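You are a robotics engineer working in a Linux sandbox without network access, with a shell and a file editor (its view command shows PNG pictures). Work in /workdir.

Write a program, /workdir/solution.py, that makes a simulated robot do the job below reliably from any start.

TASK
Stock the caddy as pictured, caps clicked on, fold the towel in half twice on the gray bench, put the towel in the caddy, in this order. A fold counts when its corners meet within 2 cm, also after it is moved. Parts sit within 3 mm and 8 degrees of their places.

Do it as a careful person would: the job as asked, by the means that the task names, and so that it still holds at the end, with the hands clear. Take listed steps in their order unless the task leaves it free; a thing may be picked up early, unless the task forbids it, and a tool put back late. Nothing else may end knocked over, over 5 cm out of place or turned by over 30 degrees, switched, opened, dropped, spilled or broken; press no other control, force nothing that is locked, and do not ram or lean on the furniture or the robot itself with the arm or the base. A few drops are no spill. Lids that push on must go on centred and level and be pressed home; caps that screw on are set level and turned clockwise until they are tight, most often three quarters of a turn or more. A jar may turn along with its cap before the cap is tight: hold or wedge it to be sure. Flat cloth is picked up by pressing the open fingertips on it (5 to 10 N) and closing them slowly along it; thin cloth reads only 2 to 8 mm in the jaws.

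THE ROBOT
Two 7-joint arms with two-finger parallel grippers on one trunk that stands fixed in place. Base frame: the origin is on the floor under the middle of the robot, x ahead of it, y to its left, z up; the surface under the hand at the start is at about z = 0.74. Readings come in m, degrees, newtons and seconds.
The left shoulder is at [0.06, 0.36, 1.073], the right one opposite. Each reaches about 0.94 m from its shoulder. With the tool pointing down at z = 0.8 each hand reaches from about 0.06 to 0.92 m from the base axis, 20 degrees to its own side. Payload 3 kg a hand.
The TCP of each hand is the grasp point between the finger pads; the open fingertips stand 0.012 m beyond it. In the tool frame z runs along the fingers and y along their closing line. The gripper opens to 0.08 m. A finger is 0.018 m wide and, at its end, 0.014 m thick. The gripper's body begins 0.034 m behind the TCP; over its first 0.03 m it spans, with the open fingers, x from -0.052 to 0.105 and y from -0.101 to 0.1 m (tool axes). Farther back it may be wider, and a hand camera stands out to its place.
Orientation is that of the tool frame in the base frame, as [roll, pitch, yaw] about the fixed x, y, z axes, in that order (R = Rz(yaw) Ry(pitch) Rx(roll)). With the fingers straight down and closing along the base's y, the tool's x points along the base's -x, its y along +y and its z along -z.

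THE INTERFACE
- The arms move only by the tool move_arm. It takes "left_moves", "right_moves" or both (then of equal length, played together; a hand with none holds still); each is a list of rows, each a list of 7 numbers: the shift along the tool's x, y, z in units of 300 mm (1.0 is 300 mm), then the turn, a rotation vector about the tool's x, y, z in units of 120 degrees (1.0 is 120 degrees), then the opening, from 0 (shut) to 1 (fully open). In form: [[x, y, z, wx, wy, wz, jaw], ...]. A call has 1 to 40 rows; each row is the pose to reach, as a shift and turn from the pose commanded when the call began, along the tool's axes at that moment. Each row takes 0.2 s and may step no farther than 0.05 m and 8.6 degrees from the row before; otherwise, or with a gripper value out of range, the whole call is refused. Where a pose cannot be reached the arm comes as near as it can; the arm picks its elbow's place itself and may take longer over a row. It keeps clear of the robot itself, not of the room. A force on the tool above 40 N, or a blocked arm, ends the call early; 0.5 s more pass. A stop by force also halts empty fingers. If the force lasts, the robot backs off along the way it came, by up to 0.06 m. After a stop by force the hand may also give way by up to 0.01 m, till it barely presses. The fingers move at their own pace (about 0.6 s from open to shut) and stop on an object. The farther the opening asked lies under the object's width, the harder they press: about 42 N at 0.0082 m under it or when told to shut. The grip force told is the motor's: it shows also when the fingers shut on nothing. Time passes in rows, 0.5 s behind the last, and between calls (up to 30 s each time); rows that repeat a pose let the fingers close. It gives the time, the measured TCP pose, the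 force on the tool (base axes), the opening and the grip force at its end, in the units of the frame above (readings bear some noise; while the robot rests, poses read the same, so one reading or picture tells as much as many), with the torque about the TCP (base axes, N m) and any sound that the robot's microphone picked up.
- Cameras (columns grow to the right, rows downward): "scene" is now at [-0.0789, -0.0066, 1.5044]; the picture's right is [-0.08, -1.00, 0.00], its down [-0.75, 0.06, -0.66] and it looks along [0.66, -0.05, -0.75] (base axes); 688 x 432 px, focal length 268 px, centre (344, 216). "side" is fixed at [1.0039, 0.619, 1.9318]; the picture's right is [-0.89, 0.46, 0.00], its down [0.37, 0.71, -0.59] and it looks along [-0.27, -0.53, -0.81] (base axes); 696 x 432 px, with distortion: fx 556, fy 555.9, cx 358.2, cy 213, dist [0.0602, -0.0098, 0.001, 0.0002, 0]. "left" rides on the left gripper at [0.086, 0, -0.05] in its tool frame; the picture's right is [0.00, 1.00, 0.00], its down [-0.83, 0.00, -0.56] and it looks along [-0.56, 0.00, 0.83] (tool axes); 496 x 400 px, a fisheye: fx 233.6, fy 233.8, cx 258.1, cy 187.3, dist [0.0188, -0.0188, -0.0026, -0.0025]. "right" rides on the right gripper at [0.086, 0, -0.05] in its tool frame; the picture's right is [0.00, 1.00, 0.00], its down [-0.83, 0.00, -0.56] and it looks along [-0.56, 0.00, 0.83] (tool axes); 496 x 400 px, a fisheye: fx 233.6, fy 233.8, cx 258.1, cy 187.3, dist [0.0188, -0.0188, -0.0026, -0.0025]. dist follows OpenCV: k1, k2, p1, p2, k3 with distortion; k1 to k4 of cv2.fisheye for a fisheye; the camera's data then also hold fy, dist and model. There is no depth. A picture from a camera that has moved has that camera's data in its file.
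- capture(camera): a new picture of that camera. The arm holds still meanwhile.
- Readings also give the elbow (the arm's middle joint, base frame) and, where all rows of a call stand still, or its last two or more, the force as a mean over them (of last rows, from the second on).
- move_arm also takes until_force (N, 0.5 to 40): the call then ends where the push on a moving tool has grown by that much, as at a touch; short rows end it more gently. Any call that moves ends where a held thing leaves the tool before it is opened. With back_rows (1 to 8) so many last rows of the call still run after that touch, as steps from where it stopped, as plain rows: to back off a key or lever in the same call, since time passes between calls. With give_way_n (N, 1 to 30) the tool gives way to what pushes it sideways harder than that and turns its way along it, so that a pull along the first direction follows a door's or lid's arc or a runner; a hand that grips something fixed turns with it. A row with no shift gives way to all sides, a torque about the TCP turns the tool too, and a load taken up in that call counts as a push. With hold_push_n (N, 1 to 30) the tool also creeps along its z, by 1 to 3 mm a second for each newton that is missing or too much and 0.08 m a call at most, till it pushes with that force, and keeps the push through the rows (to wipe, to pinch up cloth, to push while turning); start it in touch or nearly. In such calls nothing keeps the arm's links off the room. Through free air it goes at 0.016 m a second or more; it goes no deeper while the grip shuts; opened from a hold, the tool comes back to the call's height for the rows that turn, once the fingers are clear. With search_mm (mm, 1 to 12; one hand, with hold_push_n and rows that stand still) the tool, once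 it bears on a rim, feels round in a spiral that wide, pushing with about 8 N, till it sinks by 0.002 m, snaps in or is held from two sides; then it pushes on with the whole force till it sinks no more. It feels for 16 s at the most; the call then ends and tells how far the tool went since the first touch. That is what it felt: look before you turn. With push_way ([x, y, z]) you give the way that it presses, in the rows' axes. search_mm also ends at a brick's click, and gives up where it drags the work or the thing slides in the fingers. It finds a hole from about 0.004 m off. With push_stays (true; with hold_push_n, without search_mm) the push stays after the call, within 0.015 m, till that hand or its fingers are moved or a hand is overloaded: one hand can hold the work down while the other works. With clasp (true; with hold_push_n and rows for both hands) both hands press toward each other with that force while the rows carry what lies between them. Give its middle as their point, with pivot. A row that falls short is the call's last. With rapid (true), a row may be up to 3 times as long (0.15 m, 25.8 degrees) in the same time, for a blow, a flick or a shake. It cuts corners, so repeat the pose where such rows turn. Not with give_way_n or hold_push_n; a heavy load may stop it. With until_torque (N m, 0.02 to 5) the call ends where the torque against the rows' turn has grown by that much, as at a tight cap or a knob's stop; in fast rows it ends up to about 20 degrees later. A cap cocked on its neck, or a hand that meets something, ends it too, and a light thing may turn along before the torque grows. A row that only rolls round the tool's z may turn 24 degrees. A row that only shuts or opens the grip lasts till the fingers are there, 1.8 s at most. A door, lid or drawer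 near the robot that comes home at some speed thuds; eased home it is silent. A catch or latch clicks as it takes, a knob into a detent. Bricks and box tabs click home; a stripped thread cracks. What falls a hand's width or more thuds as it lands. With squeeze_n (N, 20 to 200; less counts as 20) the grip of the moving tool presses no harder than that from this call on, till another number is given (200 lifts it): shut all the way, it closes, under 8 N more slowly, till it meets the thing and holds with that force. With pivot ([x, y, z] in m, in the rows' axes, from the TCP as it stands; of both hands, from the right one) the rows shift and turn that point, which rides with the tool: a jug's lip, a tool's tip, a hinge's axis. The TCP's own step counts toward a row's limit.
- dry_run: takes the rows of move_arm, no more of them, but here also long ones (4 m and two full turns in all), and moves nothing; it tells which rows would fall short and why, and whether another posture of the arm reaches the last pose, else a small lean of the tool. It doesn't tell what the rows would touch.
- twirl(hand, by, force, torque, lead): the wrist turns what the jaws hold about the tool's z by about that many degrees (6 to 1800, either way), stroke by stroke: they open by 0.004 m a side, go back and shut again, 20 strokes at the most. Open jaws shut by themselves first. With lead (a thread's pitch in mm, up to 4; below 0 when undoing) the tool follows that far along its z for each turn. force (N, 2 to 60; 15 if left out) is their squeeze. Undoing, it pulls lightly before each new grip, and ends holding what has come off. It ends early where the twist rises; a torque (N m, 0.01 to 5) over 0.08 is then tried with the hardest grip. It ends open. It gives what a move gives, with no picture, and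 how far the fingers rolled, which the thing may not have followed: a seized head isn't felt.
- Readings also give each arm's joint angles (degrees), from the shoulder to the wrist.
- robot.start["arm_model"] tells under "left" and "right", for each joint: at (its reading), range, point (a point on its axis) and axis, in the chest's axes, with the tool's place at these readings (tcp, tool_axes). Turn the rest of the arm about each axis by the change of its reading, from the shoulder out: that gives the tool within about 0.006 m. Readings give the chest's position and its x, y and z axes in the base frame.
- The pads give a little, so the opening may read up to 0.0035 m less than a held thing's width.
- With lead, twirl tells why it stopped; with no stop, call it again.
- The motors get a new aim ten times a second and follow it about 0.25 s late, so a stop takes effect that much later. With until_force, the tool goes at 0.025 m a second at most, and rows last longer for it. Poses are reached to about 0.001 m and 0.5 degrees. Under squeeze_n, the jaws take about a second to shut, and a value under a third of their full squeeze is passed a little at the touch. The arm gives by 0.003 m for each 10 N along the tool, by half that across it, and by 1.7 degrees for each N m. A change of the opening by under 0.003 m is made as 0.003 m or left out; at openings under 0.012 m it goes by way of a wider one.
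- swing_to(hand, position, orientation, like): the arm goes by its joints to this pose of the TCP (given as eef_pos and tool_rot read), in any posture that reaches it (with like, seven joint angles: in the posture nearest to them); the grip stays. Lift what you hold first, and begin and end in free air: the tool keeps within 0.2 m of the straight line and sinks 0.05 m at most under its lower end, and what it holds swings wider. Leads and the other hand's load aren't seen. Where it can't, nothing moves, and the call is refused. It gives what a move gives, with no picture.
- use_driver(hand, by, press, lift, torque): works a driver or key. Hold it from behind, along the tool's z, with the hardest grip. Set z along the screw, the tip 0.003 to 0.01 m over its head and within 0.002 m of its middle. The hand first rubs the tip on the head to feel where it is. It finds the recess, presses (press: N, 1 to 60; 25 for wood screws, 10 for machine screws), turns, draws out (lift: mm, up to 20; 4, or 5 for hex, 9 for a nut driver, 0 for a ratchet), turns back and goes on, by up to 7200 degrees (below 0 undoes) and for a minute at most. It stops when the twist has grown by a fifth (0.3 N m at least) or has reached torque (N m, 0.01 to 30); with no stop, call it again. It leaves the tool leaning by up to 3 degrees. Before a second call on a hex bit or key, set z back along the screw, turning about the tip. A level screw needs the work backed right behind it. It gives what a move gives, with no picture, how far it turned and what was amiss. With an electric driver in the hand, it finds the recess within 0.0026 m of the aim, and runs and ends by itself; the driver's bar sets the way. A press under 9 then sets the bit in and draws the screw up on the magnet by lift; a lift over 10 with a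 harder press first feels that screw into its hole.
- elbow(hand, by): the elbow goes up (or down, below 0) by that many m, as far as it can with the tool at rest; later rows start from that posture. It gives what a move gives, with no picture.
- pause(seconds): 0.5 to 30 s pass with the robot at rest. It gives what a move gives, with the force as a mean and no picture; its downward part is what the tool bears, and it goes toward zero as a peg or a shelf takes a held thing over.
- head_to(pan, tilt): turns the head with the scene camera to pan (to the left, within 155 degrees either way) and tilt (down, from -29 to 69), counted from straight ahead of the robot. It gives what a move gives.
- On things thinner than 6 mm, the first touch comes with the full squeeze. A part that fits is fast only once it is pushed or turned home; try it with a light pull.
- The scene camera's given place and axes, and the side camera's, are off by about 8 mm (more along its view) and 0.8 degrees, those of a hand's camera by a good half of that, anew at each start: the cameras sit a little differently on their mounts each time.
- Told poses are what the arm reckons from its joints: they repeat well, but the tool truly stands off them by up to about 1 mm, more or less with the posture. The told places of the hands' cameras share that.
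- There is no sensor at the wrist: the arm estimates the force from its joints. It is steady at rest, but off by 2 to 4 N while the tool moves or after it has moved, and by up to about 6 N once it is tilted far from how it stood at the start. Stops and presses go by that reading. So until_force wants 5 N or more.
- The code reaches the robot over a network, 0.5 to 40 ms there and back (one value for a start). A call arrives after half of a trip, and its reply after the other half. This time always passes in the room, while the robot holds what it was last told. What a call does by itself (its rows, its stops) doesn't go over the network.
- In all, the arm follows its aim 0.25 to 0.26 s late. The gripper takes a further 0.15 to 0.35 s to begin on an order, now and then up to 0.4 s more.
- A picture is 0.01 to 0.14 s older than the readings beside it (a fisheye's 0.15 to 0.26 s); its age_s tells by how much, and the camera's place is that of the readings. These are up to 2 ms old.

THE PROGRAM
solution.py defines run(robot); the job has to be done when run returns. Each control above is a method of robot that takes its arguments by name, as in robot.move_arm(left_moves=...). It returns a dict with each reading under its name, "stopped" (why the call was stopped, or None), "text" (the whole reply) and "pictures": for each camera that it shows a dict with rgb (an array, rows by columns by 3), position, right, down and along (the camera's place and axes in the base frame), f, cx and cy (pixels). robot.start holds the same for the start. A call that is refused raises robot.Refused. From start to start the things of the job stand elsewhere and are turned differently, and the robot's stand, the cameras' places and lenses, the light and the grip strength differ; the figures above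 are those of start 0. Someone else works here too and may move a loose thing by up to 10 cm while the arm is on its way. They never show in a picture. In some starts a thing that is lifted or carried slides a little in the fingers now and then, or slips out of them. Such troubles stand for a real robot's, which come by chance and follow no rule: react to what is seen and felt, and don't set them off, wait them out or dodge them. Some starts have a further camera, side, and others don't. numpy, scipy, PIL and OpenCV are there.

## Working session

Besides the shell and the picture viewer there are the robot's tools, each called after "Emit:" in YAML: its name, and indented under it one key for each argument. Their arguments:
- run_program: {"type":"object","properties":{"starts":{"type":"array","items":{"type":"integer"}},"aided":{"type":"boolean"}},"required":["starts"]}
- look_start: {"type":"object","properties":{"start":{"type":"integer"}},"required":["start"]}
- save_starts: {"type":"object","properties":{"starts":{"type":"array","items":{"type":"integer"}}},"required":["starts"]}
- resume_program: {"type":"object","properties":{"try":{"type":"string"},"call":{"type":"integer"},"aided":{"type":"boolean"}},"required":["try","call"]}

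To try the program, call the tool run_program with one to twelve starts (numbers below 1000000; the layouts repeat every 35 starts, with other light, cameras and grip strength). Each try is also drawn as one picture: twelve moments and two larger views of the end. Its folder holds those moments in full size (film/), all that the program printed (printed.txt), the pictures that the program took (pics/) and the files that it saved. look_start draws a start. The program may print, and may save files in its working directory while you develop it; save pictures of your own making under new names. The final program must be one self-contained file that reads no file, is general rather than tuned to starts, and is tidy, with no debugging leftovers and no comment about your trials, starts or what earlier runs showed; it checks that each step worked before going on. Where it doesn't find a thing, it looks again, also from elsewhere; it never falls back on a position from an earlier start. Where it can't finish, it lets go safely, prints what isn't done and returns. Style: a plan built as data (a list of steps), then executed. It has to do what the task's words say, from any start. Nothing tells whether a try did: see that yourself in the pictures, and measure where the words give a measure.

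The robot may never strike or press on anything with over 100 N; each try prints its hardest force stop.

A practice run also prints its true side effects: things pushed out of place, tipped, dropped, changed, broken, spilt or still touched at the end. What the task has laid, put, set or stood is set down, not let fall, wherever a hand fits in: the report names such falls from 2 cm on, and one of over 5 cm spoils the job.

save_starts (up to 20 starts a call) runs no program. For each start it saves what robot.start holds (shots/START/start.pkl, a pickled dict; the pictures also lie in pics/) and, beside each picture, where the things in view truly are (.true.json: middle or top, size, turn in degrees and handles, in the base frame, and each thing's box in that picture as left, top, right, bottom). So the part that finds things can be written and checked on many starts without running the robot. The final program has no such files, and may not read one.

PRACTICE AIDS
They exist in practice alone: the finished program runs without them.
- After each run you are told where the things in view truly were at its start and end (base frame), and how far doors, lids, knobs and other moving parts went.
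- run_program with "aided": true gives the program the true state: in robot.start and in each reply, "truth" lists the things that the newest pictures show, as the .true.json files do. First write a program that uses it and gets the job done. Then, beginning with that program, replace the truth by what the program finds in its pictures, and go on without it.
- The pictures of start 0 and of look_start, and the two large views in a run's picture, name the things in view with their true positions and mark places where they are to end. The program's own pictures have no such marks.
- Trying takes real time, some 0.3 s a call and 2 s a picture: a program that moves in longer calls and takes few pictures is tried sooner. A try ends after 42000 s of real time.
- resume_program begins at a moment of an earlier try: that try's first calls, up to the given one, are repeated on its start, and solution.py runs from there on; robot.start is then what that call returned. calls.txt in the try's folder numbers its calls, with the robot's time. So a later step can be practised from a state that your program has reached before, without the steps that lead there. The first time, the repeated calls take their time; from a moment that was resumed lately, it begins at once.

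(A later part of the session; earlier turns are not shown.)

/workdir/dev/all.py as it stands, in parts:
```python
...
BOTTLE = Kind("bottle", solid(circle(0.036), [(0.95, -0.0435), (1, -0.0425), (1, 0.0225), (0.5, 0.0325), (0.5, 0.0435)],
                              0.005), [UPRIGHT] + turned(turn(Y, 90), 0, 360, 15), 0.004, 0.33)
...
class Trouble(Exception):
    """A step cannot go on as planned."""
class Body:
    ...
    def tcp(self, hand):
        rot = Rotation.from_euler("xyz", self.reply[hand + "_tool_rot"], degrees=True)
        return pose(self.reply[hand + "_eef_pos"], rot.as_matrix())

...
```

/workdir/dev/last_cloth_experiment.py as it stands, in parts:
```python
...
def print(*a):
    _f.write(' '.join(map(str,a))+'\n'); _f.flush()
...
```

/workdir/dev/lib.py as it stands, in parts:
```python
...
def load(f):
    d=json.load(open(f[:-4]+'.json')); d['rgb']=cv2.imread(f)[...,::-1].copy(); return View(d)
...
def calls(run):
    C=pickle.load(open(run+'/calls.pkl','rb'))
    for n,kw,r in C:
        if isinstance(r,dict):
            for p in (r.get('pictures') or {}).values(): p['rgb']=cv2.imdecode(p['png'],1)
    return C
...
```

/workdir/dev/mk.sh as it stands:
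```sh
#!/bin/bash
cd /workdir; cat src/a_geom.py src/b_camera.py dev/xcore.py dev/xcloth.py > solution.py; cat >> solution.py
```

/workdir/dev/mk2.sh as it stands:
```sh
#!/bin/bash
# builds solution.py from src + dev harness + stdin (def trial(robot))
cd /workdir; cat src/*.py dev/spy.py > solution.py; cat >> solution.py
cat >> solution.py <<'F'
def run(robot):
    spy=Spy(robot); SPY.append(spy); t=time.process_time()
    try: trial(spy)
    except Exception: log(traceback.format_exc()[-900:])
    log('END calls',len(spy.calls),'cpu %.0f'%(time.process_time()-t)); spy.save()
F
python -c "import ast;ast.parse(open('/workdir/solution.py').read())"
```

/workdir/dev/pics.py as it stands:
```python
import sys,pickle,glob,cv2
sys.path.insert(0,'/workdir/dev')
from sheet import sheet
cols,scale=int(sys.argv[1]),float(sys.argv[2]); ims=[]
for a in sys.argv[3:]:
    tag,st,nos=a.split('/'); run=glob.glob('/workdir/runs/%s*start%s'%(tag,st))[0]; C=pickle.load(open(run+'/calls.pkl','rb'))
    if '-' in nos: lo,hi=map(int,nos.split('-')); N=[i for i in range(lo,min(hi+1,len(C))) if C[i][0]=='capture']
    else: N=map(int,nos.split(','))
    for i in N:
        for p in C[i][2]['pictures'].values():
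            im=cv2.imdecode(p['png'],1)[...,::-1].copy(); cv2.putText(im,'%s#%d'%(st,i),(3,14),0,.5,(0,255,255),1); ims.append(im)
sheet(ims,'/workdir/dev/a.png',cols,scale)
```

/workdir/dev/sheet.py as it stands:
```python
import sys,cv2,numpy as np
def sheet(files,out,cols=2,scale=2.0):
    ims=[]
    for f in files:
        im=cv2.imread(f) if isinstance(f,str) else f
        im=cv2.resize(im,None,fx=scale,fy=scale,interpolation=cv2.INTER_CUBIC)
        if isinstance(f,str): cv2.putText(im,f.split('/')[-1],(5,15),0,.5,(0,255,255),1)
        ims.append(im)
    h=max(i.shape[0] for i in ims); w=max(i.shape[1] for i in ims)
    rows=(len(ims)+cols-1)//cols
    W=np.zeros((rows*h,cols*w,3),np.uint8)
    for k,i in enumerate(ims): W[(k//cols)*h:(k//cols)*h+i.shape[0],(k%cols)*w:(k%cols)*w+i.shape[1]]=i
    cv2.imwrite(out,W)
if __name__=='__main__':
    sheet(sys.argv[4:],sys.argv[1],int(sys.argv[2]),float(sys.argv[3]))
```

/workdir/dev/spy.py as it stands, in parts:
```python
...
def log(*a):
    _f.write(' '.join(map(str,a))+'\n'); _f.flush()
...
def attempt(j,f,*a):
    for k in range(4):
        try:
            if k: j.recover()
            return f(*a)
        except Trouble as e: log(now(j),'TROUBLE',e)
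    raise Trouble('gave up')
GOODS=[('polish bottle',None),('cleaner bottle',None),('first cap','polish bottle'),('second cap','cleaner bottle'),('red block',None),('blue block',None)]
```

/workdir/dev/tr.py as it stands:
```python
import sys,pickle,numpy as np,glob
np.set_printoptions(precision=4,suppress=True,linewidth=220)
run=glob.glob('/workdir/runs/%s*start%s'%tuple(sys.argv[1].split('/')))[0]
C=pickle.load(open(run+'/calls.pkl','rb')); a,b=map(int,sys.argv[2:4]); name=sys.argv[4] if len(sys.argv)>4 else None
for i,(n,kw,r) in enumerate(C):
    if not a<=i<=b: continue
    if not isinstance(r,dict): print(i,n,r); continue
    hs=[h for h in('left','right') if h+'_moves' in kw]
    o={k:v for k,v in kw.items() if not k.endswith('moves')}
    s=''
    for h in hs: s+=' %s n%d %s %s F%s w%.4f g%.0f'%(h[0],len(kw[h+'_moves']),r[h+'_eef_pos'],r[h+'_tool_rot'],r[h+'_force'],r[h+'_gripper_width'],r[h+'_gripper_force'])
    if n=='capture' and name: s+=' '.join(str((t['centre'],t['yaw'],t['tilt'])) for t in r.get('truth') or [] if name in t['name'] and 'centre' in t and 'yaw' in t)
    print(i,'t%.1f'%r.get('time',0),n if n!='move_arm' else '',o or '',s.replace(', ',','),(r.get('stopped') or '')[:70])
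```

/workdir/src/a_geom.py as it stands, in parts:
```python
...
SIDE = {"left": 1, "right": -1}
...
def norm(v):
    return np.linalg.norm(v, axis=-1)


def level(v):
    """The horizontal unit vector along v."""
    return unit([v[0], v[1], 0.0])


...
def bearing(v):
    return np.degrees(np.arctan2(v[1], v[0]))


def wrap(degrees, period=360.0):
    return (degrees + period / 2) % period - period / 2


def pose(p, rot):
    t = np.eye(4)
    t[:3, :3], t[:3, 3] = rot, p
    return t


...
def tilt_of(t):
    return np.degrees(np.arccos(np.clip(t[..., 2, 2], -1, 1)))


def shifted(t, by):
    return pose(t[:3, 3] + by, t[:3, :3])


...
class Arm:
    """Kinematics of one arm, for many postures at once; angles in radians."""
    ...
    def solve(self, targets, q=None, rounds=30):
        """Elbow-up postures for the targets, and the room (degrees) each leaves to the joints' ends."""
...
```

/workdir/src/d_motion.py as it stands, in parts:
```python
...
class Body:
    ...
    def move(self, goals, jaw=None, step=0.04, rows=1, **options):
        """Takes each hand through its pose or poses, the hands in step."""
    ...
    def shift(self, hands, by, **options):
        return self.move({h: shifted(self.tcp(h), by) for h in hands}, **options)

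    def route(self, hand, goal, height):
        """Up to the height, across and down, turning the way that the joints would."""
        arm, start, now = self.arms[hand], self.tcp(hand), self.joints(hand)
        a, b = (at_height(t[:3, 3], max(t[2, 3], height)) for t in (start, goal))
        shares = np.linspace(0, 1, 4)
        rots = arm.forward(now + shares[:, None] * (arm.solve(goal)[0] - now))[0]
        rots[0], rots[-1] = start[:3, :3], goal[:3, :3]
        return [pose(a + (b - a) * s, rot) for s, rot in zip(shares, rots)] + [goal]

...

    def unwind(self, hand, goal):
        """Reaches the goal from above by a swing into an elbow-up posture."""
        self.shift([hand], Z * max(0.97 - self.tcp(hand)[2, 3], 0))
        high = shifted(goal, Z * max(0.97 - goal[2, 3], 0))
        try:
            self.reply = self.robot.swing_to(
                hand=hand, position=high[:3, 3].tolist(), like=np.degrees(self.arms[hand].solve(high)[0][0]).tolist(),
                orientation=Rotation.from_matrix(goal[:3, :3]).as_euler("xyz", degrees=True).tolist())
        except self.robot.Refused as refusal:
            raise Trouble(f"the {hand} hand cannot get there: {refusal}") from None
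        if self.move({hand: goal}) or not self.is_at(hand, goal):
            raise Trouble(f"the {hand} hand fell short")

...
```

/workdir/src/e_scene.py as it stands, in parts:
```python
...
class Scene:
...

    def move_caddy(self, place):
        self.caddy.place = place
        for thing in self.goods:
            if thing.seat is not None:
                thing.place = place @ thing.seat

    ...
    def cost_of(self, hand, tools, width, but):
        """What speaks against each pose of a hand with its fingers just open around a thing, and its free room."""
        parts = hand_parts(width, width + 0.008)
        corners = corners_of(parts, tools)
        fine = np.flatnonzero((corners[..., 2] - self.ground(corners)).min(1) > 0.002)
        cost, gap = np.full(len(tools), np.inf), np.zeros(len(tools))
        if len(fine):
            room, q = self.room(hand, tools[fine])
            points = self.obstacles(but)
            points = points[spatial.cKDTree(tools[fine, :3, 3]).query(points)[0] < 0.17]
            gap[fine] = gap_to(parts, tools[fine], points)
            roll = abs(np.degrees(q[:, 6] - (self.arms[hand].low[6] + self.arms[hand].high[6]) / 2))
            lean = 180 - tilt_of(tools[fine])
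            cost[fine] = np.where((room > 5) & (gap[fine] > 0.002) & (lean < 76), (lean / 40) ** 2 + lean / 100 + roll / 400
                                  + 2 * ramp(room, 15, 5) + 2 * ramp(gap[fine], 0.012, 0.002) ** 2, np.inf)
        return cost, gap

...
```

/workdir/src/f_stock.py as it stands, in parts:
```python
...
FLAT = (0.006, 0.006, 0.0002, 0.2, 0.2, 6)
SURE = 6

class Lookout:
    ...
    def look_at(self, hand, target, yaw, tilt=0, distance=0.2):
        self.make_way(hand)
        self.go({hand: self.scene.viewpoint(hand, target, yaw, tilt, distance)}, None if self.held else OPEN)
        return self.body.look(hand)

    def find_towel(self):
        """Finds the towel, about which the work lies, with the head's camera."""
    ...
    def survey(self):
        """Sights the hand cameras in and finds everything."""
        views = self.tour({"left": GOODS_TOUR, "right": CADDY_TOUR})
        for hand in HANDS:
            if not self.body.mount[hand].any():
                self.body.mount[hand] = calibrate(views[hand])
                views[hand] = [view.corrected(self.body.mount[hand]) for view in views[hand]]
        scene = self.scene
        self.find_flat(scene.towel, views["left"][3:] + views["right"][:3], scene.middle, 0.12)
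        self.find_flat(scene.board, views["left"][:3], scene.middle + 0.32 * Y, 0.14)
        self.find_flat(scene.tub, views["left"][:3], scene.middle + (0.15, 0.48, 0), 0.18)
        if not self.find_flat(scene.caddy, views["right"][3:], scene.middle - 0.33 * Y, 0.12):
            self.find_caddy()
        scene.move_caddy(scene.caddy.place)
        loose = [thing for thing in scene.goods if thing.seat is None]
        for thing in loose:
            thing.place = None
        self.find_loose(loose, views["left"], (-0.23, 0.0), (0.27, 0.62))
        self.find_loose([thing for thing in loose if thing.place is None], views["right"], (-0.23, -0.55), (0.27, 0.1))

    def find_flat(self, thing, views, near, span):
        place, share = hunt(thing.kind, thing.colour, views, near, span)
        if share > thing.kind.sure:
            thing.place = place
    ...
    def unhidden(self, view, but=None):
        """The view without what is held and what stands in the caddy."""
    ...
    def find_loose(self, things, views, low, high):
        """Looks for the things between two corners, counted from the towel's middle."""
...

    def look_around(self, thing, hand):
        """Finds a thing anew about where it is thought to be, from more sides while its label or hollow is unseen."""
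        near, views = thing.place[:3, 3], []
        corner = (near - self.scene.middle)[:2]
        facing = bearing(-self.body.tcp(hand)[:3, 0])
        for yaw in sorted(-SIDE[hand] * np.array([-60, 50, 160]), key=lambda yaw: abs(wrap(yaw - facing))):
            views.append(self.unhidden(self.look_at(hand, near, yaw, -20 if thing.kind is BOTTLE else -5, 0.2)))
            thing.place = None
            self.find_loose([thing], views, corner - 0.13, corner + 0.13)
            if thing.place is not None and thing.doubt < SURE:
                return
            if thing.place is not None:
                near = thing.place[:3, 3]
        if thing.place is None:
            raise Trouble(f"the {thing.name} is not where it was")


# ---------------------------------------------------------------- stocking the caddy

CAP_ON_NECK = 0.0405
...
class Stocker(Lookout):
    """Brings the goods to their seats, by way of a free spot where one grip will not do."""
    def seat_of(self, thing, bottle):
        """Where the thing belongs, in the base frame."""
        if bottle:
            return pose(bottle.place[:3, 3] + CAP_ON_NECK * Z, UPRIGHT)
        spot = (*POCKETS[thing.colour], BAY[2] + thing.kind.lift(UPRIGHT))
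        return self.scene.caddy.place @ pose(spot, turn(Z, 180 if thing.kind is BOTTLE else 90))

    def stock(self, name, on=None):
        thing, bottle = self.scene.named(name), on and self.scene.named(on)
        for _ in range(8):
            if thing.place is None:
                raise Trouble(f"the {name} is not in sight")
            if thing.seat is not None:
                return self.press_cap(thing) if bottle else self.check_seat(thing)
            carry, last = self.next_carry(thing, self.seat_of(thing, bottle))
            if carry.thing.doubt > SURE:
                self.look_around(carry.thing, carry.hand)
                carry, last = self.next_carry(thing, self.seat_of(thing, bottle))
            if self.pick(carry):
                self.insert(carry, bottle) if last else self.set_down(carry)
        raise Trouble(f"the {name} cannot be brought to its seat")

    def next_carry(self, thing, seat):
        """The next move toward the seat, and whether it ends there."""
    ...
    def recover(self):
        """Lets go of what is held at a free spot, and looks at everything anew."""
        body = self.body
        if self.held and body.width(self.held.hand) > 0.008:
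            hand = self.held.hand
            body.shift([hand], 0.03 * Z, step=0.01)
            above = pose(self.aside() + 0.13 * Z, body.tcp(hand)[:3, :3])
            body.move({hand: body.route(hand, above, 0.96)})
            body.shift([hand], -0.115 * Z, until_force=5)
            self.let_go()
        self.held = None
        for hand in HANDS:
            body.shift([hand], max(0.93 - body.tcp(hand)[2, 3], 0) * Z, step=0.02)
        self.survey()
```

```bash
cd /workdir; python dev/tr.py 046/20 76 79 | cut -c1-200; python dev/tr.py 046/5 123 126 | cut -c1-200; python dev/tr.py 046/20 114 118 | cut -c1-200; python dev/tr.py 046/7 235 254 | grep -v pause| cut -c1-160;  python dev/pics.py 4 0.75 046/5/49 046/7/88,194,212,229 046/6/112,164,66
```

```text
76 t121.4    r n2 [0.4279,0.1794,0.8319] [-180.0,0.1,171.9] F[0.4,-1.0,-1.1] w0.0350 g0 
77 t124.5  {'until_force': 9}  r n3 [0.4279,0.1801,0.7668] [-180.0,0.1,171.9] F[1.4,-0.1,-0.8] w0.0350 g0 
78 t126.0  {'squeeze_n': 200}  r n3 [0.4279,0.18,0.7668] [-180.0,0.1,171.9] F[1.2,0.0,-1.0] w0.0000 g28 
79 t127.5    l n1 [0.3796,0.4999,1.0499] [179.8,0.3,120.0] F[-1.5,-1.4,-0.3] w0.0801 g0 
123 t209.0    r n2 [0.4122,0.1591,0.8314] [180.0,-0.1,-2.0] F[0.6,-1.0,0.1] w0.0378 g0 
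124 t212.1  {'until_force': 9}  r n3 [0.4131,0.1574,0.7663] [179.9,0.0,-2.5] F[-0.2,-1.5,-1.2] w0.0378 g0 
125 t213.8  {'squeeze_n': 200}  r n3 [0.4119,0.1586,0.7662] [179.9,0.0,-2.5] F[-0.2,-2.1,0.2] w0.0000 g23 
126 t214.6    l n1 [0.3797,0.4999,1.0502] [179.9,0.0,120.0] F[0.0,0.4,0.1] w0.0800 g0 
114 t0.0 capture {'camera': 'right'}  
115 t179.5    r n2 [0.4646,0.2633,0.8317] [-179.8,-0.1,145.4] F[-0.7,0.2,1.0] w0.0416 g0 
116 t182.6  {'until_force': 9}  r n3 [0.4644,0.2637,0.7664] [179.8,-0.3,145.4] F[-0.3,-0.5,-2.2] w0.0416 g0 
117 t184.3  {'squeeze_n': 200}  r n3 [0.4649,0.2635,0.7664] [-179.9,0.3,144.9] F[-1.0,0.6,-2.1] w0.0252 g36 
118 t185.4    r n3 [0.4647,0.263,0.7869] [-179.9,0.3,144.9] F[-0.2,-0.4,-3.4] w0.0252 g36 
235 t0.0 capture {'camera': 'right'}  
236 t409.2    r n8 [0.5829,0.0949,0.8515] [179.8,-29.8,-135.3] F[2.6,0.3,0.9] w0.0481 g0 
237 t410.5    r n3 [0.5809,0.0933,0.9112] [179.8,-29.7,-135.3] F[0.1,-0.3,0.7] w0.0481 g0 
238 swing_to it found no way there; nothing moved
239 t411.2    l n1 [0.3806,0.5001,1.0507] [180.0,-0.1,120.0] F[0.1,-0.2,-0.8] w0.0800 g0 
240 t412.1    r n1 [0.5792,0.0915,0.9298] [179.8,-29.8,-135.3] F[1.9,-1.5,1.1] w0.0481 g0 
241 t414.5    l n19 [0.4047,0.464,1.0401] [-167.7,-4.7,121.0] F[-0.4,0.0,0.1] w0.0800 g0 r n19 [0.5835,0.0767,0.9317] [-179.9,-28.4,-138.1] F[1.4,0.0,-0.1] w0.0
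242 t415.2    l n1 [0.4047,0.4641,1.0401] [-167.8,-4.7,121.1] F[0.3,-0.4,-0.1] w0.0800 g0 
243 swing_to it found no way there; nothing moved
244 t416.0    l n1 [0.4047,0.4641,1.0401] [-167.8,-4.6,121.1] F[0.1,-0.5,-0.3] w0.0800 g0 
245 t417.4    r n1 [0.5826,0.0764,0.9312] [-179.9,-28.4,-138.1] F[1.6,-1.5,-0.1] w0.0800 g0 
246 t419.7    l n18 [0.4167,0.4453,1.0339] [-162.2,-8.2,120.7] F[0.6,-0.4,0.2] w0.0800 g0 r n18 [0.5833,0.0763,0.9323] [-179.9,-28.4,-138.1] F[1.9,-1.7,0.9] w0.
247 t421.2    l n1 [0.4167,0.4453,1.034] [-162.2,-8.2,120.7] F[0.6,-0.4,0.4] w0.0800 g0 
248 swing_to it found no way there; nothing moved
249 t421.9    l n1 [0.4167,0.4453,1.034] [-162.2,-8.2,120.7] F[0.9,-0.4,0.3] w0.0800 g0 
250 t422.6    r n1 [0.5833,0.0764,0.9323] [-179.9,-28.4,-138.1] F[1.9,-1.8,0.9] w0.0800 g0 
251 t423.7    l n18 [0.4294,0.4278,1.0299] [-157.7,-12.8,120.0] F[-0.1,0.2,-0.5] w0.0800 g0 r n18 [0.5843,0.0756,0.9325] [-179.9,-28.4,-138.6] F[2.1,-1.5,1.3] w
252 t424.4    l n1 [0.4296,0.4274,1.0299] [-157.8,-12.7,120.0] F[0.6,0.7,-0.6] w0.0800 g0 
253 swing_to it found no way there; nothing moved
```

View /workdir/dev/a.png

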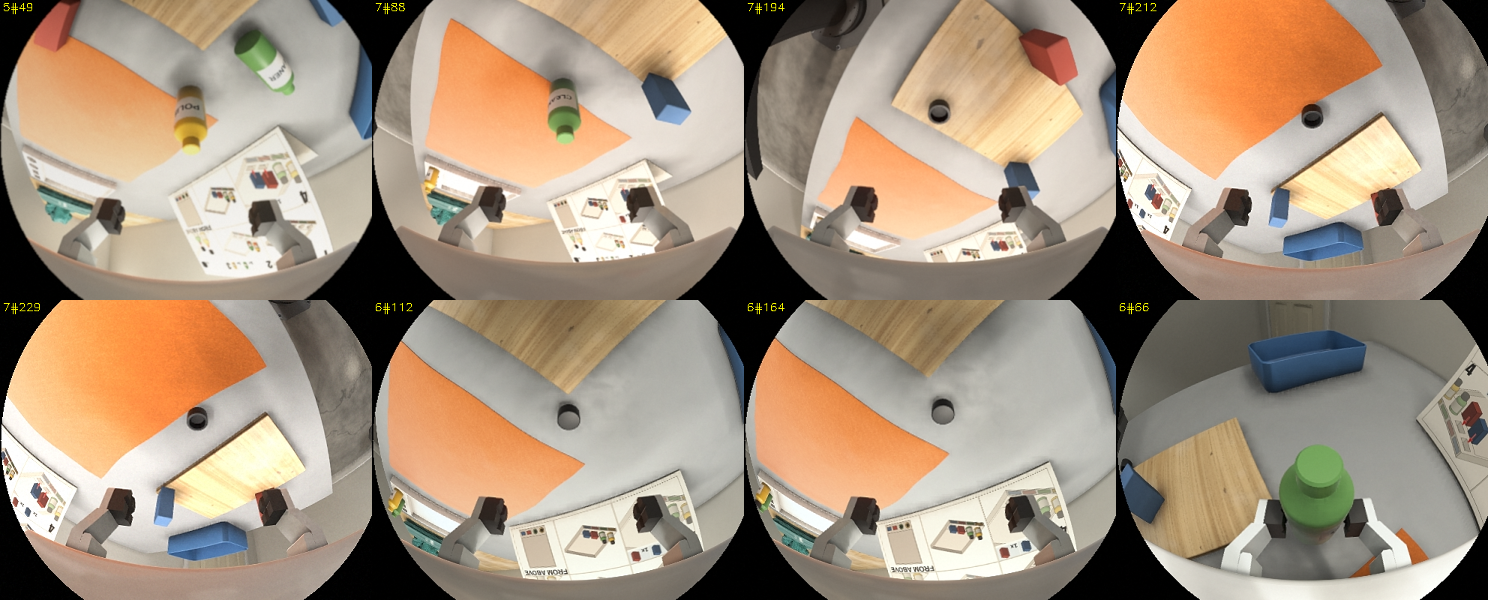

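```bash
cd /workdir; python - <<'E'
import pickle,numpy as np
for st,a,b in((20,70,100),(5,118,145),(7,118,145)):
    C=pickle.load(open(f'/workdir/runs/046_start{st}/calls.pkl','rb')); last=None
    for i,(n,kw,r) in enumerate(C):
        if a<=i<=b and isinstance(r,dict) and n=='capture':
            c=[(t['centre'],t['yaw'],t['tilt']) for t in r['truth'] if 'cap' in t['name'] and 'centre' in t]
            if len(c)==2 and c!=last: print(st,i,c); last=c
E
python dev/tr.py 046/7 123 126 | cut -c1-200; python dev/tr.py 046/2 119 123 | cut -c1-200;  python dev/tr.py 046/6 122 126 | cut -c1-200;python dev/tr.py 046/2 36 42 polish| cut -c1-200; python dev/tr.py 046/2 195 201 blue| cut -c1-200
```

```text
20 72 [([0.464, 0.264, 0.76], -95.0, 0), ([0.428, 0.18, 0.76], -155.0, 0)]
20 83 [([0.464, 0.264, 0.76], -95.0, 0), ([0.474, 0.216, 0.76], -159.0, 0)]
5 119 [([0.412, 0.159, 0.76], 133.0, 0), ([0.541, 0.106, 0.76], 161.0, 0)]
5 130 [([0.442, 0.113, 0.76], 138.0, 0), ([0.541, 0.106, 0.76], 161.0, 0)]
7 119 [([0.529, 0.202, 0.76], 133.0, 0), ([0.478, 0.324, 0.748], 108.0, 180)]
7 130 [([0.614, 0.183, 0.76], 132.0, 0), ([0.478, 0.324, 0.748], 108.0, 180)]
123 t211.4    r n2 [0.5287,0.202,0.8322] [-179.8,0.2,-98.2] F[3.6,-1.9,2.2] w0.0460 g0 
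124 t214.6  {'until_force': 9}  r n3 [0.5295,0.2013,0.7654] [-179.9,-0.3,-98.2] F[-0.5,-2.1,1.2] w0.0460 g0 
125 t215.7  {'squeeze_n': 200}  r n3 [0.5295,0.2019,0.7669] [-179.9,0.2,-98.2] F[-0.9,0.1,1.1] w0.0000 g24 
126 t216.4    l n1 [0.3797,0.5004,1.0471] [180.0,0.3,120.0] F[0.5,-0.3,-0.9] w0.0800 g0 
119 t192.8    r n2 [0.6382,0.0564,0.8207] [179.8,0.3,-73.4] F[2.5,-0.5,-0.2] w0.0381 g0 
120 t196.0  {'until_force': 9}  r n3 [0.6384,0.0562,0.7544] [-179.8,0.1,-73.4] F[0.7,-0.7,0.1] w0.0381 g0 
121 t197.1  {'squeeze_n': 200}  r n3 [0.6382,0.0565,0.7554] [-180.0,-0.3,-73.9] F[0.1,-1.7,-0.4] w0.0248 g42 
122 t198.3    r n3 [0.6378,0.0571,0.7747] [-180.0,-0.3,-73.9] F[-0.1,-1.5,-0.2] w0.0248 g42 
123 t202.7    r n19 [0.4282,-0.4108,0.8774] [179.7,-0.1,-135.1] F[1.2,-0.7,-0.9] w0.0248 g42 
122 t0.0 capture {'camera': 'right'}  
123 t207.3    r n2 [0.6098,-0.001,0.8196] [-179.9,0.1,-90.7] F[-1.9,0.5,-0.5] w0.0440 g0 
124 t210.4  {'until_force': 9}  r n3 [0.6108,-0.0007,0.754] [-180.0,0.0,-91.2] F[-1.6,0.2,0.7] w0.0440 g0 
125 t212.0  {'squeeze_n': 200}  r n3 [0.6108,-0.0008,0.7554] [-179.9,0.0,-91.2] F[-1.0,0.2,1.2] w0.0251 g38 
126 t213.2    r n3 [0.6098,-0.0001,0.7753] [-179.9,0.1,-91.2] F[-0.4,1.1,-1.2] w0.0251 g38 
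36 t55.7    r n2 [0.5425,0.204,0.8722] [-179.9,0.0,-37.7] F[2.2,-2.6,0.3] w0.0580 g0 
37 t58.8  {'until_force': 9}  r n3 [0.5416,0.2025,0.8077] [-179.9,0.0,-37.7] F[0.6,0.0,-0.6] w0.0580 g0 
38 t60.0  {'squeeze_n': 30}  r n3 [0.5412,0.2035,0.8081] [179.8,-0.2,-37.7] F[2.7,1.5,-0.1] w0.0348 g20 
39 t61.7    r n3 [0.5414,0.2036,0.8277] [179.8,-0.2,-37.7] F[1.9,-0.3,-1.8] w0.0347 g25 
40 t63.2    r n34 [0.5401,0.1954,0.9157] [179.8,-0.3,-40.1] F[0.6,0.7,-1.0] w0.0104 g0 stopped in row 4 (right hand): the held thing left the tool; the comma
41 t64.2 pause {'seconds': 0.5}  
42 t0.0 capture {'camera': 'right'} ([0.541,0.201,0.795],138.0,0) 
195 t338.8    r n2 [0.4898,0.1208,0.8607] [-179.9,0.0,-79.8] F[2.3,-1.3,-2.1] w0.0466 g0 
196 t341.9  {'until_force': 9}  r n3 [0.49,0.1215,0.796] [-179.9,0.0,-80.2] F[-0.3,-1.3,-1.1] w0.0466 g0 
197 t343.2  {'squeeze_n': 30}  r n3 [0.49,0.1217,0.7959] [179.8,0.6,-80.3] F[-0.3,-0.8,0.7] w0.0241 g24 
198 t344.4    r n3 [0.4901,0.1213,0.8153] [179.8,0.7,-80.3] F[1.5,-0.7,-0.8] w0.0241 g25 
199 t346.1    r n22 [0.4871,0.0894,0.9032] [-180.0,0.1,-80.6] F[2.7,0.0,-1.9] w0.0000 g22 stopped in row 4 (right hand): the held thing left the tool; the comma
200 t347.1 pause {'seconds': 0.5}  
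201 t0.0 capture {'camera': 'right'} ([0.531,0.129,0.764],-79.0,90) 
```

```bash
cd /workdir; python - <<'E'
p='src/f_stock.py'; s=open(p).read()
a=s.index('    def look_around(self'); b=s.index('# ---------------------------------------------------------------- stocking')
s=s[:a]+'''    def look_around(self, thing, hand):
        """Finds a thing anew near where it was, from two sides, or three while its label or hollow is unseen."""
        near, views = thing.place[:3, 3], []
        corner = (near - self.scene.middle)[:2]
        facing = bearing(-self.body.tcp(hand)[:3, 0])
        yaws = bearing(near - self.body.arms[hand].base) + np.array([-55, 55, -150 * SIDE[hand]])
        for yaw in sorted(yaws[:2], key=lambda yaw: abs(wrap(yaw - facing))) + [yaws[2]]:
            views.append(self.unhidden(self.look_at(hand, near, yaw, -15 if thing.kind is BOTTLE else -5, 0.2)))
            if len(views) > 1:
                thing.place = None
                self.find_loose([thing], views, corner - 0.13, corner + 0.13)
                if thing.place is not None and thing.doubt <= SURE:
                    return
        if thing.place is None:
            raise Trouble(f"the {thing.name} is not where it was")
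        thing.doubt *= thing.doubt > 2 * SURE


'''+s[b:]
s=s.replace('''views["right"], (-0.23, -0.55), (0.27, 0.1))
''','''views["right"], (-0.23, -0.55), (0.27, 0.1))
        for thing in loose:
            if thing.kind is BOTTLE and thing.place is not None and tilt_of(thing.place) < 5:
                thing.doubt = 180
''')
s=s.replace("SURE = 6","SURE = 5")
s=s.replace('''            carry, last = self.next_carry(thing, self.seat_of(thing, bottle))
            if carry.thing.doubt > SURE:
                self.look_around(carry.thing, carry.hand)
                carry, last = self.next_carry(thing, self.seat_of(thing, bottle))
''','''            if thing.doubt > SURE:
                self.look_around(thing, self.scene.nearer_hand(thing.place[:3, 3]))
            carry, last = self.next_carry(thing, self.seat_of(thing, bottle))
''')
open(p,'w').write(s)

p='src/e_scene.py'; s=open(p).read()
s=s.replace('''            room, q = self.room(hand, tools[fine])
''','''            room, q = self.room(hand, tools[fine])
            for by in -0.1 * tools[fine, :3, 2], 0.08 * Z:
                away = tools[fine]
                away[:, :3, 3] += by
                room = np.minimum(room, self.arms[hand].solve(away, q, 8)[1] + 3)
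''')
s=s.replace('''    def move_caddy(self''','''    def nearer_hand(self, point):
        """The right hand wherever it has room to look round a point, else the left."""
        return "right" if norm((point - self.arms["right"].base)[:2]) < 0.66 else "left"

    def move_caddy(self''')
open(p,'w').write(s)

p='src/a_geom.py'; s=open(p).read()
s+='''
    def drawn_in(self, tool):
        """The pose, brought as far toward the shoulder as it takes not to stretch the arm."""
        tools = np.array([shifted(tool, level(self.base - tool[:3, 3]) * by) for by in np.arange(0, 0.2, 0.01)])
        slack = norm(tools[:, :3, 3] - self.hand_length * tools[:, :3, 2] - self.shoulder) < self.span
        return tools[np.argmax(slack)]
'''
open('/tmp/a_try.py','w').write(s)
E
python - <<'E'
exec(open('/workdir/dev/lib.py').read())
d=pickle.load(open('shots/2/start.pkl','rb')); A=Arm(d,'right'); print(A.points, A.tool[:3,3], A.axes, np.degrees([A.low,A.high,A.zero]))
E
```

```text
[[ 0.06   -0.36    1.0729]
 [ 0.06   -0.36    1.0729]
 [-0.1267 -0.3572  1.3278]
 [-0.0601 -0.3582  1.3766]
 [ 0.3202 -0.3641  1.2788]
 [ 0.3202 -0.3641  1.2788]
 [ 0.4082 -0.3654  1.1718]] [ 0.4081 -0.3653  1.0718] [[ 0.      0.      1.    ]
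 [ 0.0149  0.9999  0.    ]
 [-0.5908  0.0088  0.8068]
 [ 0.0155  0.9999  0.0005]
 [ 0.8945 -0.0136 -0.4469]
 [ 0.0156  0.9999  0.0007]
 [-0.0003  0.0007 -1.    ]] [[-164.    -99.   -164.      6.   -164.    -33.   -209.  ]
 [ 164.     99.    164.    174.    164.    179.    119.  ]
 [  -0.88  -36.22   -0.05  152.76    0.01   63.47   -0.88]]
```

```bash
cd /workdir; python - <<'E'
p='src/a_geom.py'; s=open(p).read()
s=s.rstrip('\n')+'''

    def drawn_in(self, tool):
        """The pose, brought as far toward the shoulder as it takes not to stretch the arm."""
        if norm(tool[:3, 3] - 0.2 * tool[:3, 2] - self.base) < 0.68:
            return tool
        tools = np.array([shifted(tool, level(self.base - tool[:3, 3]) * by) for by in np.arange(0, 0.2, 0.01)])
        q, room = self.solve(tools, rounds=15)
        return tools[np.argmax((q[:, 3] > np.radians(38)) & (room > -1))]
'''
open(p,'w').write(s)
p='src/d_motion.py'; s=open(p).read()
s=s.replace("return [pose(a + (b - a) * s, rot) for s, rot in zip(shares, rots)] + [goal]","return [arm.drawn_in(pose(a + (b - a) * s, rot)) for s, rot in zip(shares, rots)] + [goal]")
s=s.replace('''        self.shift([hand], Z * max(0.97 - self.tcp(hand)[2, 3], 0))
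        high = shifted(goal, Z * max(0.97 - goal[2, 3], 0))
''','''        self.rise(hand, 0.97)
        high = self.arms[hand].drawn_in(shifted(goal, Z * max(0.97 - goal[2, 3], 0)))
''')
s=s.replace('''    def unwind(self''','''    def rise(self, hand, height):
        tool = self.tcp(hand)
        if tool[2, 3] < height:
            self.move({hand: self.arms[hand].drawn_in(shifted(tool, Z * (height - tool[2, 3])))}, step=0.025)

    def unwind(self''')
open(p,'w').write(s)
p='src/f_stock.py'; s=open(p).read()
s=s.replace("body.shift([hand], max(0.93 - body.tcp(hand)[2, 3], 0) * Z, step=0.02)","body.rise(hand, 0.93)")
open(p,'w').write(s)
E
cat > dev/stock.sh <<'F'
/workdir/dev/mk2.sh <<'E'
def trial(r):
    j=Stocker(r); j.find_towel(); j.survey()
    for name,on in GOODS: attempt(j,j.stock,name,on)
    T=r.capture(camera='scene')['truth']+r.capture(camera='right')['truth']; c=[t for t in T if t['name']=='caddy' and 'centre' in t][0]
    log('DONE caddy',c['centre'],c['yaw'],'labels',{t['name'][0]:t['yaw'] for t in T if t['name'].endswith('bottle')})
E
F
chmod +x dev/stock.sh; dev/stock.sh
```

```text
(no output)
```

Emit:
run_program:
  starts: [7,0,9,22,25,31]
  aided: true

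```text
start 7: the program ran to its end; ended at 1153 s after 690 calls; force stops 0; side effects: none; picture: runs/047_start7/film.png
truly, at the start (base frame, m): polish bottle middle [0.765, 0.229, 0.758], turned -84.0 degrees; cleaner bottle middle [0.506, 0.042, 0.759], turned -174.0 degrees; red buffing block middle [0.547, 0.278, 0.782], turned -12.0 degrees; blue buffing block middle [0.693, 0.15, 0.782], turned 30.0 degrees; black bottle cap middle [0.529, 0.202, 0.76], turned 133.0 degrees; black bottle cap middle [0.478, 0.324, 0.748], turned 108.0 degrees; towel middle [0.617, -0.121, 0.741], its own corners [[0.443, 0.059, 0.741], [0.442, -0.283, 0.741], [0.783, -0.293, 0.741], [0.784, 0.05, 0.741]], 100% lying open; gray bench top [0.797, -0.12, 0.74], turned 90.0 degrees; caddy top [0.631, -0.45, 0.746], turned -90.0 degrees; care goods board middle [0.583, 0.205, 0.746], turned -84.0 degrees; caddy middle [0.602, -0.45, 0.752], turned -90.0 degrees
truly, at the end (base frame, m): polish bottle middle [0.48, -0.363, 0.789], turned -91.0 degrees; cleaner bottle middle [0.479, -0.42, 0.789], turned -92.0 degrees; red buffing block middle [0.547, 0.278, 0.782], turned -12.0 degrees; blue buffing block middle [0.693, 0.15, 0.782], turned 30.0 degrees; black bottle cap middle [0.48, -0.363, 0.83], turned 98.0 degrees; black bottle cap middle [0.54, 0.052, 0.75], turned -35.0 degrees; towel middle [0.607, -0.108, 0.741], its own corners [[0.427, 0.064, 0.741], [0.437, -0.275, 0.741], [0.777, -0.276, 0.741], [0.766, 0.068, 0.741]], 100% lying open; gray bench top [0.797, -0.12, 0.74], turned 90.0 degrees; caddy top [0.631, -0.45, 0.746], turned -90.0 degrees; care goods board middle [0.583, 0.205, 0.746], turned -84.0 degrees; caddy middle [0.602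, -0.45, 0.752], turned -90.0 degrees

start 0: the program ran to its end; ended at 917 s after 522 calls; force stops 0; side effects: none; picture: runs/047_start0/film.png
truly, at the start (base frame, m): polish bottle middle [0.801, 0.242, 0.758], turned -72.0 degrees; cleaner bottle middle [0.61, 0.131, 0.795], turned 74.0 degrees; red buffing block middle [0.546, 0.138, 0.782], turned -149.0 degrees; blue buffing block middle [0.618, 0.181, 0.782], turned 1.0 degrees; black bottle cap middle [0.671, 0.319, 0.748], turned -152.0 degrees; black bottle cap middle [0.509, 0.285, 0.76], turned 79.0 degrees; towel middle [0.667, -0.12, 0.741], its own corners [[0.493, 0.059, 0.741], [0.492, -0.283, 0.741], [0.833, -0.293, 0.741], [0.834, 0.051, 0.741]], 100% lying open; gray bench top [0.847, -0.12, 0.74], turned 90.0 degrees; caddy top [0.681, -0.45, 0.746], turned -90.0 degrees; caddy middle [0.652, -0.45, 0.752], turned -90.0 degrees; care goods board middle [0.602, 0.206, 0.746], turned -98.0 degrees; towel tub middle [0.761, 0.4, 0.77], turned -94.0 degrees
truly, at the end (base frame, m): polish bottle middle [0.53, -0.362, 0.789], turned -91.0 degrees; cleaner bottle middle [0.53, -0.421, 0.79], turned -89.0 degrees; red buffing block middle [0.546, 0.138, 0.782], turned -149.0 degrees; blue buffing block middle [0.618, 0.181, 0.782], turned 1.0 degrees; black bottle cap middle [0.54, -0.02, 0.754], turned -11.0 degrees; black bottle cap middle [0.53, -0.362, 0.83], turned 16.0 degrees; towel middle [0.668, -0.119, 0.741], its own corners [[0.494, 0.057, 0.741], [0.491, -0.279, 0.741], [0.832, -0.293, 0.741], [0.835, 0.051, 0.741]], 100% lying open; gray bench top [0.847, -0.12, 0.74], turned 90.0 degrees; caddy top [0.681, -0.45, 0.746], turned -90.0 degrees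; care goods board middle [0.602, 0.206, 0.746], turned -98.0 degrees

start 9: the program ran to its end; ended at 1468 s after 900 calls; force stops 0; side effects: none; picture: runs/047_start9/film.png
truly, at the start (base frame, m): polish bottle middle [0.606, -0.011, 0.759], turned -1.0 degrees; cleaner bottle middle [0.711, 0.123, 0.758], turned -91.0 degrees; red buffing block middle [0.507, 0.228, 0.782], turned -15.0 degrees; blue buffing block middle [0.506, 0.13, 0.782], turned 61.0 degrees; black bottle cap middle [0.408, 0.203, 0.76], turned -133.0 degrees; black bottle cap middle [0.463, 0.026, 0.748], turned 7.0 degrees; towel middle [0.567, -0.17, 0.741], its own corners [[0.393, 0.009, 0.741], [0.392, -0.333, 0.741], [0.733, -0.343, 0.741], [0.734, 0.001, 0.741]], 100% lying open; gray bench top [0.747, -0.17, 0.74], turned 90.0 degrees; caddy top [0.581, -0.5, 0.746], turned -90.0 degrees; care goods board middle [0.527, 0.15, 0.746], turned -90.0 degrees; caddy middle [0.552, -0.5, 0.752], turned -90.0 degrees; towel tub middle [0.723, 0.331, 0.77], turned -84.0 degrees
truly, at the end (base frame, m): polish bottle middle [0.429, -0.412, 0.789], turned -94.0 degrees; cleaner bottle middle [0.429, -0.47, 0.79], turned -89.0 degrees; red buffing block middle [0.507, 0.228, 0.782], turned -15.0 degrees; blue buffing block middle [0.506, 0.13, 0.782], turned 61.0 degrees; black bottle cap middle [0.429, -0.412, 0.83], turned -148.0 degrees; black bottle cap middle [0.607, 0.03, 0.748], turned -4.0 degrees; towel middle [0.567, -0.17, 0.741], its own corners [[0.393, 0.009, 0.741], [0.392, -0.333, 0.741], [0.733, -0.343, 0.741], [0.734, 0.0, 0.741]], 100% lying open; gray bench top [0.747, -0.17, 0.74], turned 90.0 degrees; caddy top [0.581, -0.5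, 0.746], turned -90.0 degrees; care goods board middle [0.527, 0.15, 0.746], turned -90.0 degrees; care kit leaflet middle [0.901, -0.127, 0.873], turned -83.0 degrees; towel tub middle [0.723, 0.331, 0.77], turned -84.0 degrees

start 22: the program ran to its end; ended at 356 s after 212 calls; force stops 0; side effects: none; picture: runs/047_start22/film.png
truly, at the start (base frame, m): polish bottle middle [0.315, 0.101, 0.795], turned 27.0 degrees; cleaner bottle middle [0.509, 0.025, 0.795], turned -60.0 degrees; red buffing block middle [0.319, -0.018, 0.782], turned -61.0 degrees; blue buffing block middle [0.407, -0.075, 0.753], turned 34.0 degrees; black bottle cap middle [0.431, -0.032, 0.748], turned -163.0 degrees; black bottle cap middle [0.453, 0.016, 0.76], turned -100.0 degrees; towel middle [0.467, -0.27, 0.741], its own corners [[0.295, -0.09, 0.741], [0.292, -0.433, 0.741], [0.633, -0.443, 0.741], [0.634, -0.099, 0.741]], 100% lying open; gray bench top [0.647, -0.27, 0.74], turned 90.0 degrees; caddy top [0.481, -0.6, 0.746], turned -90.0 degrees; caddy middle [0.452, -0.6, 0.752], turned -90.0 degrees; care kit leaflet middle [0.841, -0.276, 0.873], turned -82.0 degrees; care goods board middle [0.393, 0.058, 0.746], turned -84.0 degrees; towel tub middle [0.669, 0.213, 0.77], turned -99.0 degrees
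truly, at the end (base frame, m): polish bottle middle [0.329, -0.512, 0.789], turned -86.0 degrees; cleaner bottle middle [0.329, -0.569, 0.789], turned -89.0 degrees; red buffing block middle [0.329, -0.631, 0.776], turned -90.0 degrees; blue buffing block middle [0.33, -0.689, 0.776], turned 90.0 degrees; black bottle cap middle [0.329, -0.569, 0.83], turned 24.0 degrees; black bottle cap middle [0.329, -0.512, 0.83], turned 139.0 degrees; towel middle [0.468, -0.269, 0.741], its own corners [[0.3, -0.086, 0.741], [0.291, -0.429, 0.741], [0.632, -0.443, 0.741], [0.635, -0.099, 0.741]], 100% lying open; gray bench top [0.647, -0.27, 0.74], turned 90.0 degrees; caddy top [0.481, -0.6, 0.746], turned -90.0 degrees; caddy middle [0.452, -0.6, 0.752], turned -90.0 degrees; folded crew t-shirt middle [0.481, -1.057, 0.769], turned -89.0 degrees; folded crew t-shirt middle [0.488, -1.054, 0.749], turned -91.0 degrees

start 25: the program ran to its end; ended at 1653 s after 1027 calls; force stops 0; side effects: none; picture: runs/047_start25/film.png
truly, at the start (base frame, m): polish bottle middle [0.607, 0.09, 0.795], turned -90.0 degrees; cleaner bottle middle [0.565, 0.026, 0.795], turned -80.0 degrees; red buffing block middle [0.487, 0.123, 0.782], turned -176.0 degrees; blue buffing block middle [0.45, 0.03, 0.782], turned 157.0 degrees; black bottle cap middle [0.395, 0.028, 0.754], turned 76.0 degrees; black bottle cap middle [0.599, 0.17, 0.748], turned 3.0 degrees; towel middle [0.567, -0.27, 0.741], its own corners [[0.393, -0.091, 0.741], [0.392, -0.433, 0.741], [0.733, -0.443, 0.741], [0.734, -0.099, 0.741]], 100% lying open; gray bench top [0.747, -0.27, 0.74], turned 90.0 degrees; caddy top [0.581, -0.6, 0.746], turned -90.0 degrees; care goods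 board middle [0.527, 0.05, 0.746], turned -90.0 degrees; caddy middle [0.552, -0.6, 0.752], turned -90.0 degrees; towel tub middle [0.799, 0.186, 0.77], turned -102.0 degrees; care kit leaflet middle [0.894, -0.272, 0.873], turned -106.0 degrees
truly, at the end (base frame, m): polish bottle middle [0.43, -0.512, 0.789], turned -87.0 degrees; cleaner bottle middle [0.43, -0.571, 0.79], turned -89.0 degrees; red buffing block middle [0.487, 0.123, 0.782], turned -176.0 degrees; blue buffing block middle [0.45, 0.03, 0.782], turned 157.0 degrees; black bottle cap middle [0.43, -0.512, 0.83], turned -93.0 degrees; black bottle cap middle [0.571, 0.239, 0.748], turned 106.0 degrees; towel middle [0.567, -0.27, 0.741], its own corners [[0.393, -0.091, 0.741], [0.392, -0.433, 0.741], [0.733, -0.443, 0.741], [0.734, -0.099, 0.741]], 100% lying open; gray bench top [0.747, -0.27, 0.74], turned 90.0 degrees; caddy top [0.581, -0.6, 0.746], turned -90.0 degrees; care goods board middle [0.527, 0.05, 0.746], turned -90.0 degrees; towel tub middle [0.799, 0.186, 0.77], turned -102.0 degrees; caddy middle [0.552, -0.6, 0.752], turned -90.0 degrees

start 31: the program ran to its end; ended at 397 s after 231 calls; force stops 0; side effects: none; picture: runs/047_start31/film.png
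truly, at the start (base frame, m): polish bottle middle [0.561, 0.162, 0.795], turned 77.0 degrees; cleaner bottle middle [0.659, 0.056, 0.758], turned 90.0 degrees; red buffing block middle [0.367, 0.042, 0.782], turned -5.0 degrees; blue buffing block middle [0.481, 0.033, 0.782], turned 56.0 degrees; black bottle cap middle [0.429, 0.106, 0.76], turned 62.0 degrees; black bottle cap middle [0.611, 0.13, 0.748], turned 163.0 degrees; towel middle [0.517, -0.221, 0.741], its own corners [[0.343, -0.041, 0.741], [0.342, -0.383, 0.741], [0.683, -0.393, 0.741], [0.684, -0.05, 0.741]], 100% lying open; gray bench top [0.697, -0.22, 0.74], turned 90.0 degrees; caddy top [0.531, -0.55, 0.746], turned -90.0 degrees; care goods board middle [0.477, 0.1, 0.746], turned -90.0 degrees; caddy middle [0.502, -0.55, 0.752], turned -90.0 degrees; towel tub middle [0.553, 0.276, 0.77], turned -88.0 degrees
truly, at the end (base frame, m): polish bottle middle [0.379, -0.463, 0.789], turned -90.0 degrees; cleaner bottle middle [0.38, -0.521, 0.789], turned -90.0 degrees; red buffing block middle [0.379, -0.58, 0.776], turned -90.0 degrees; blue buffing block middle [0.379, -0.639, 0.776], turned 90.0 degrees; black bottle cap middle [0.379, -0.463, 0.83], turned 30.0 degrees; black bottle cap middle [0.38, -0.521, 0.83], turned -148.0 degrees; towel middle [0.517, -0.221, 0.741], its own corners [[0.343, -0.041, 0.741], [0.342, -0.383, 0.741], [0.683, -0.393, 0.741], [0.684, -0.05, 0.741]], 100% lying open; gray bench top [0.697, -0.22, 0.74], turned 90.0 degrees; caddy top [0.531, -0.55, 0.746], turned -90.0 degrees; caddy middle [0.502, -0.55, 0.752], turned -90.0 degrees; folded crew t-shirt middle [0.531, -1.007, 0.769], turned -89.0 degrees; towel tub middle [0.553, 0.276, 0.77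], turned -88.0 degrees; folded crew t-shirt middle [0.538, -1.004, 0.749], turned -91.0 degrees
```

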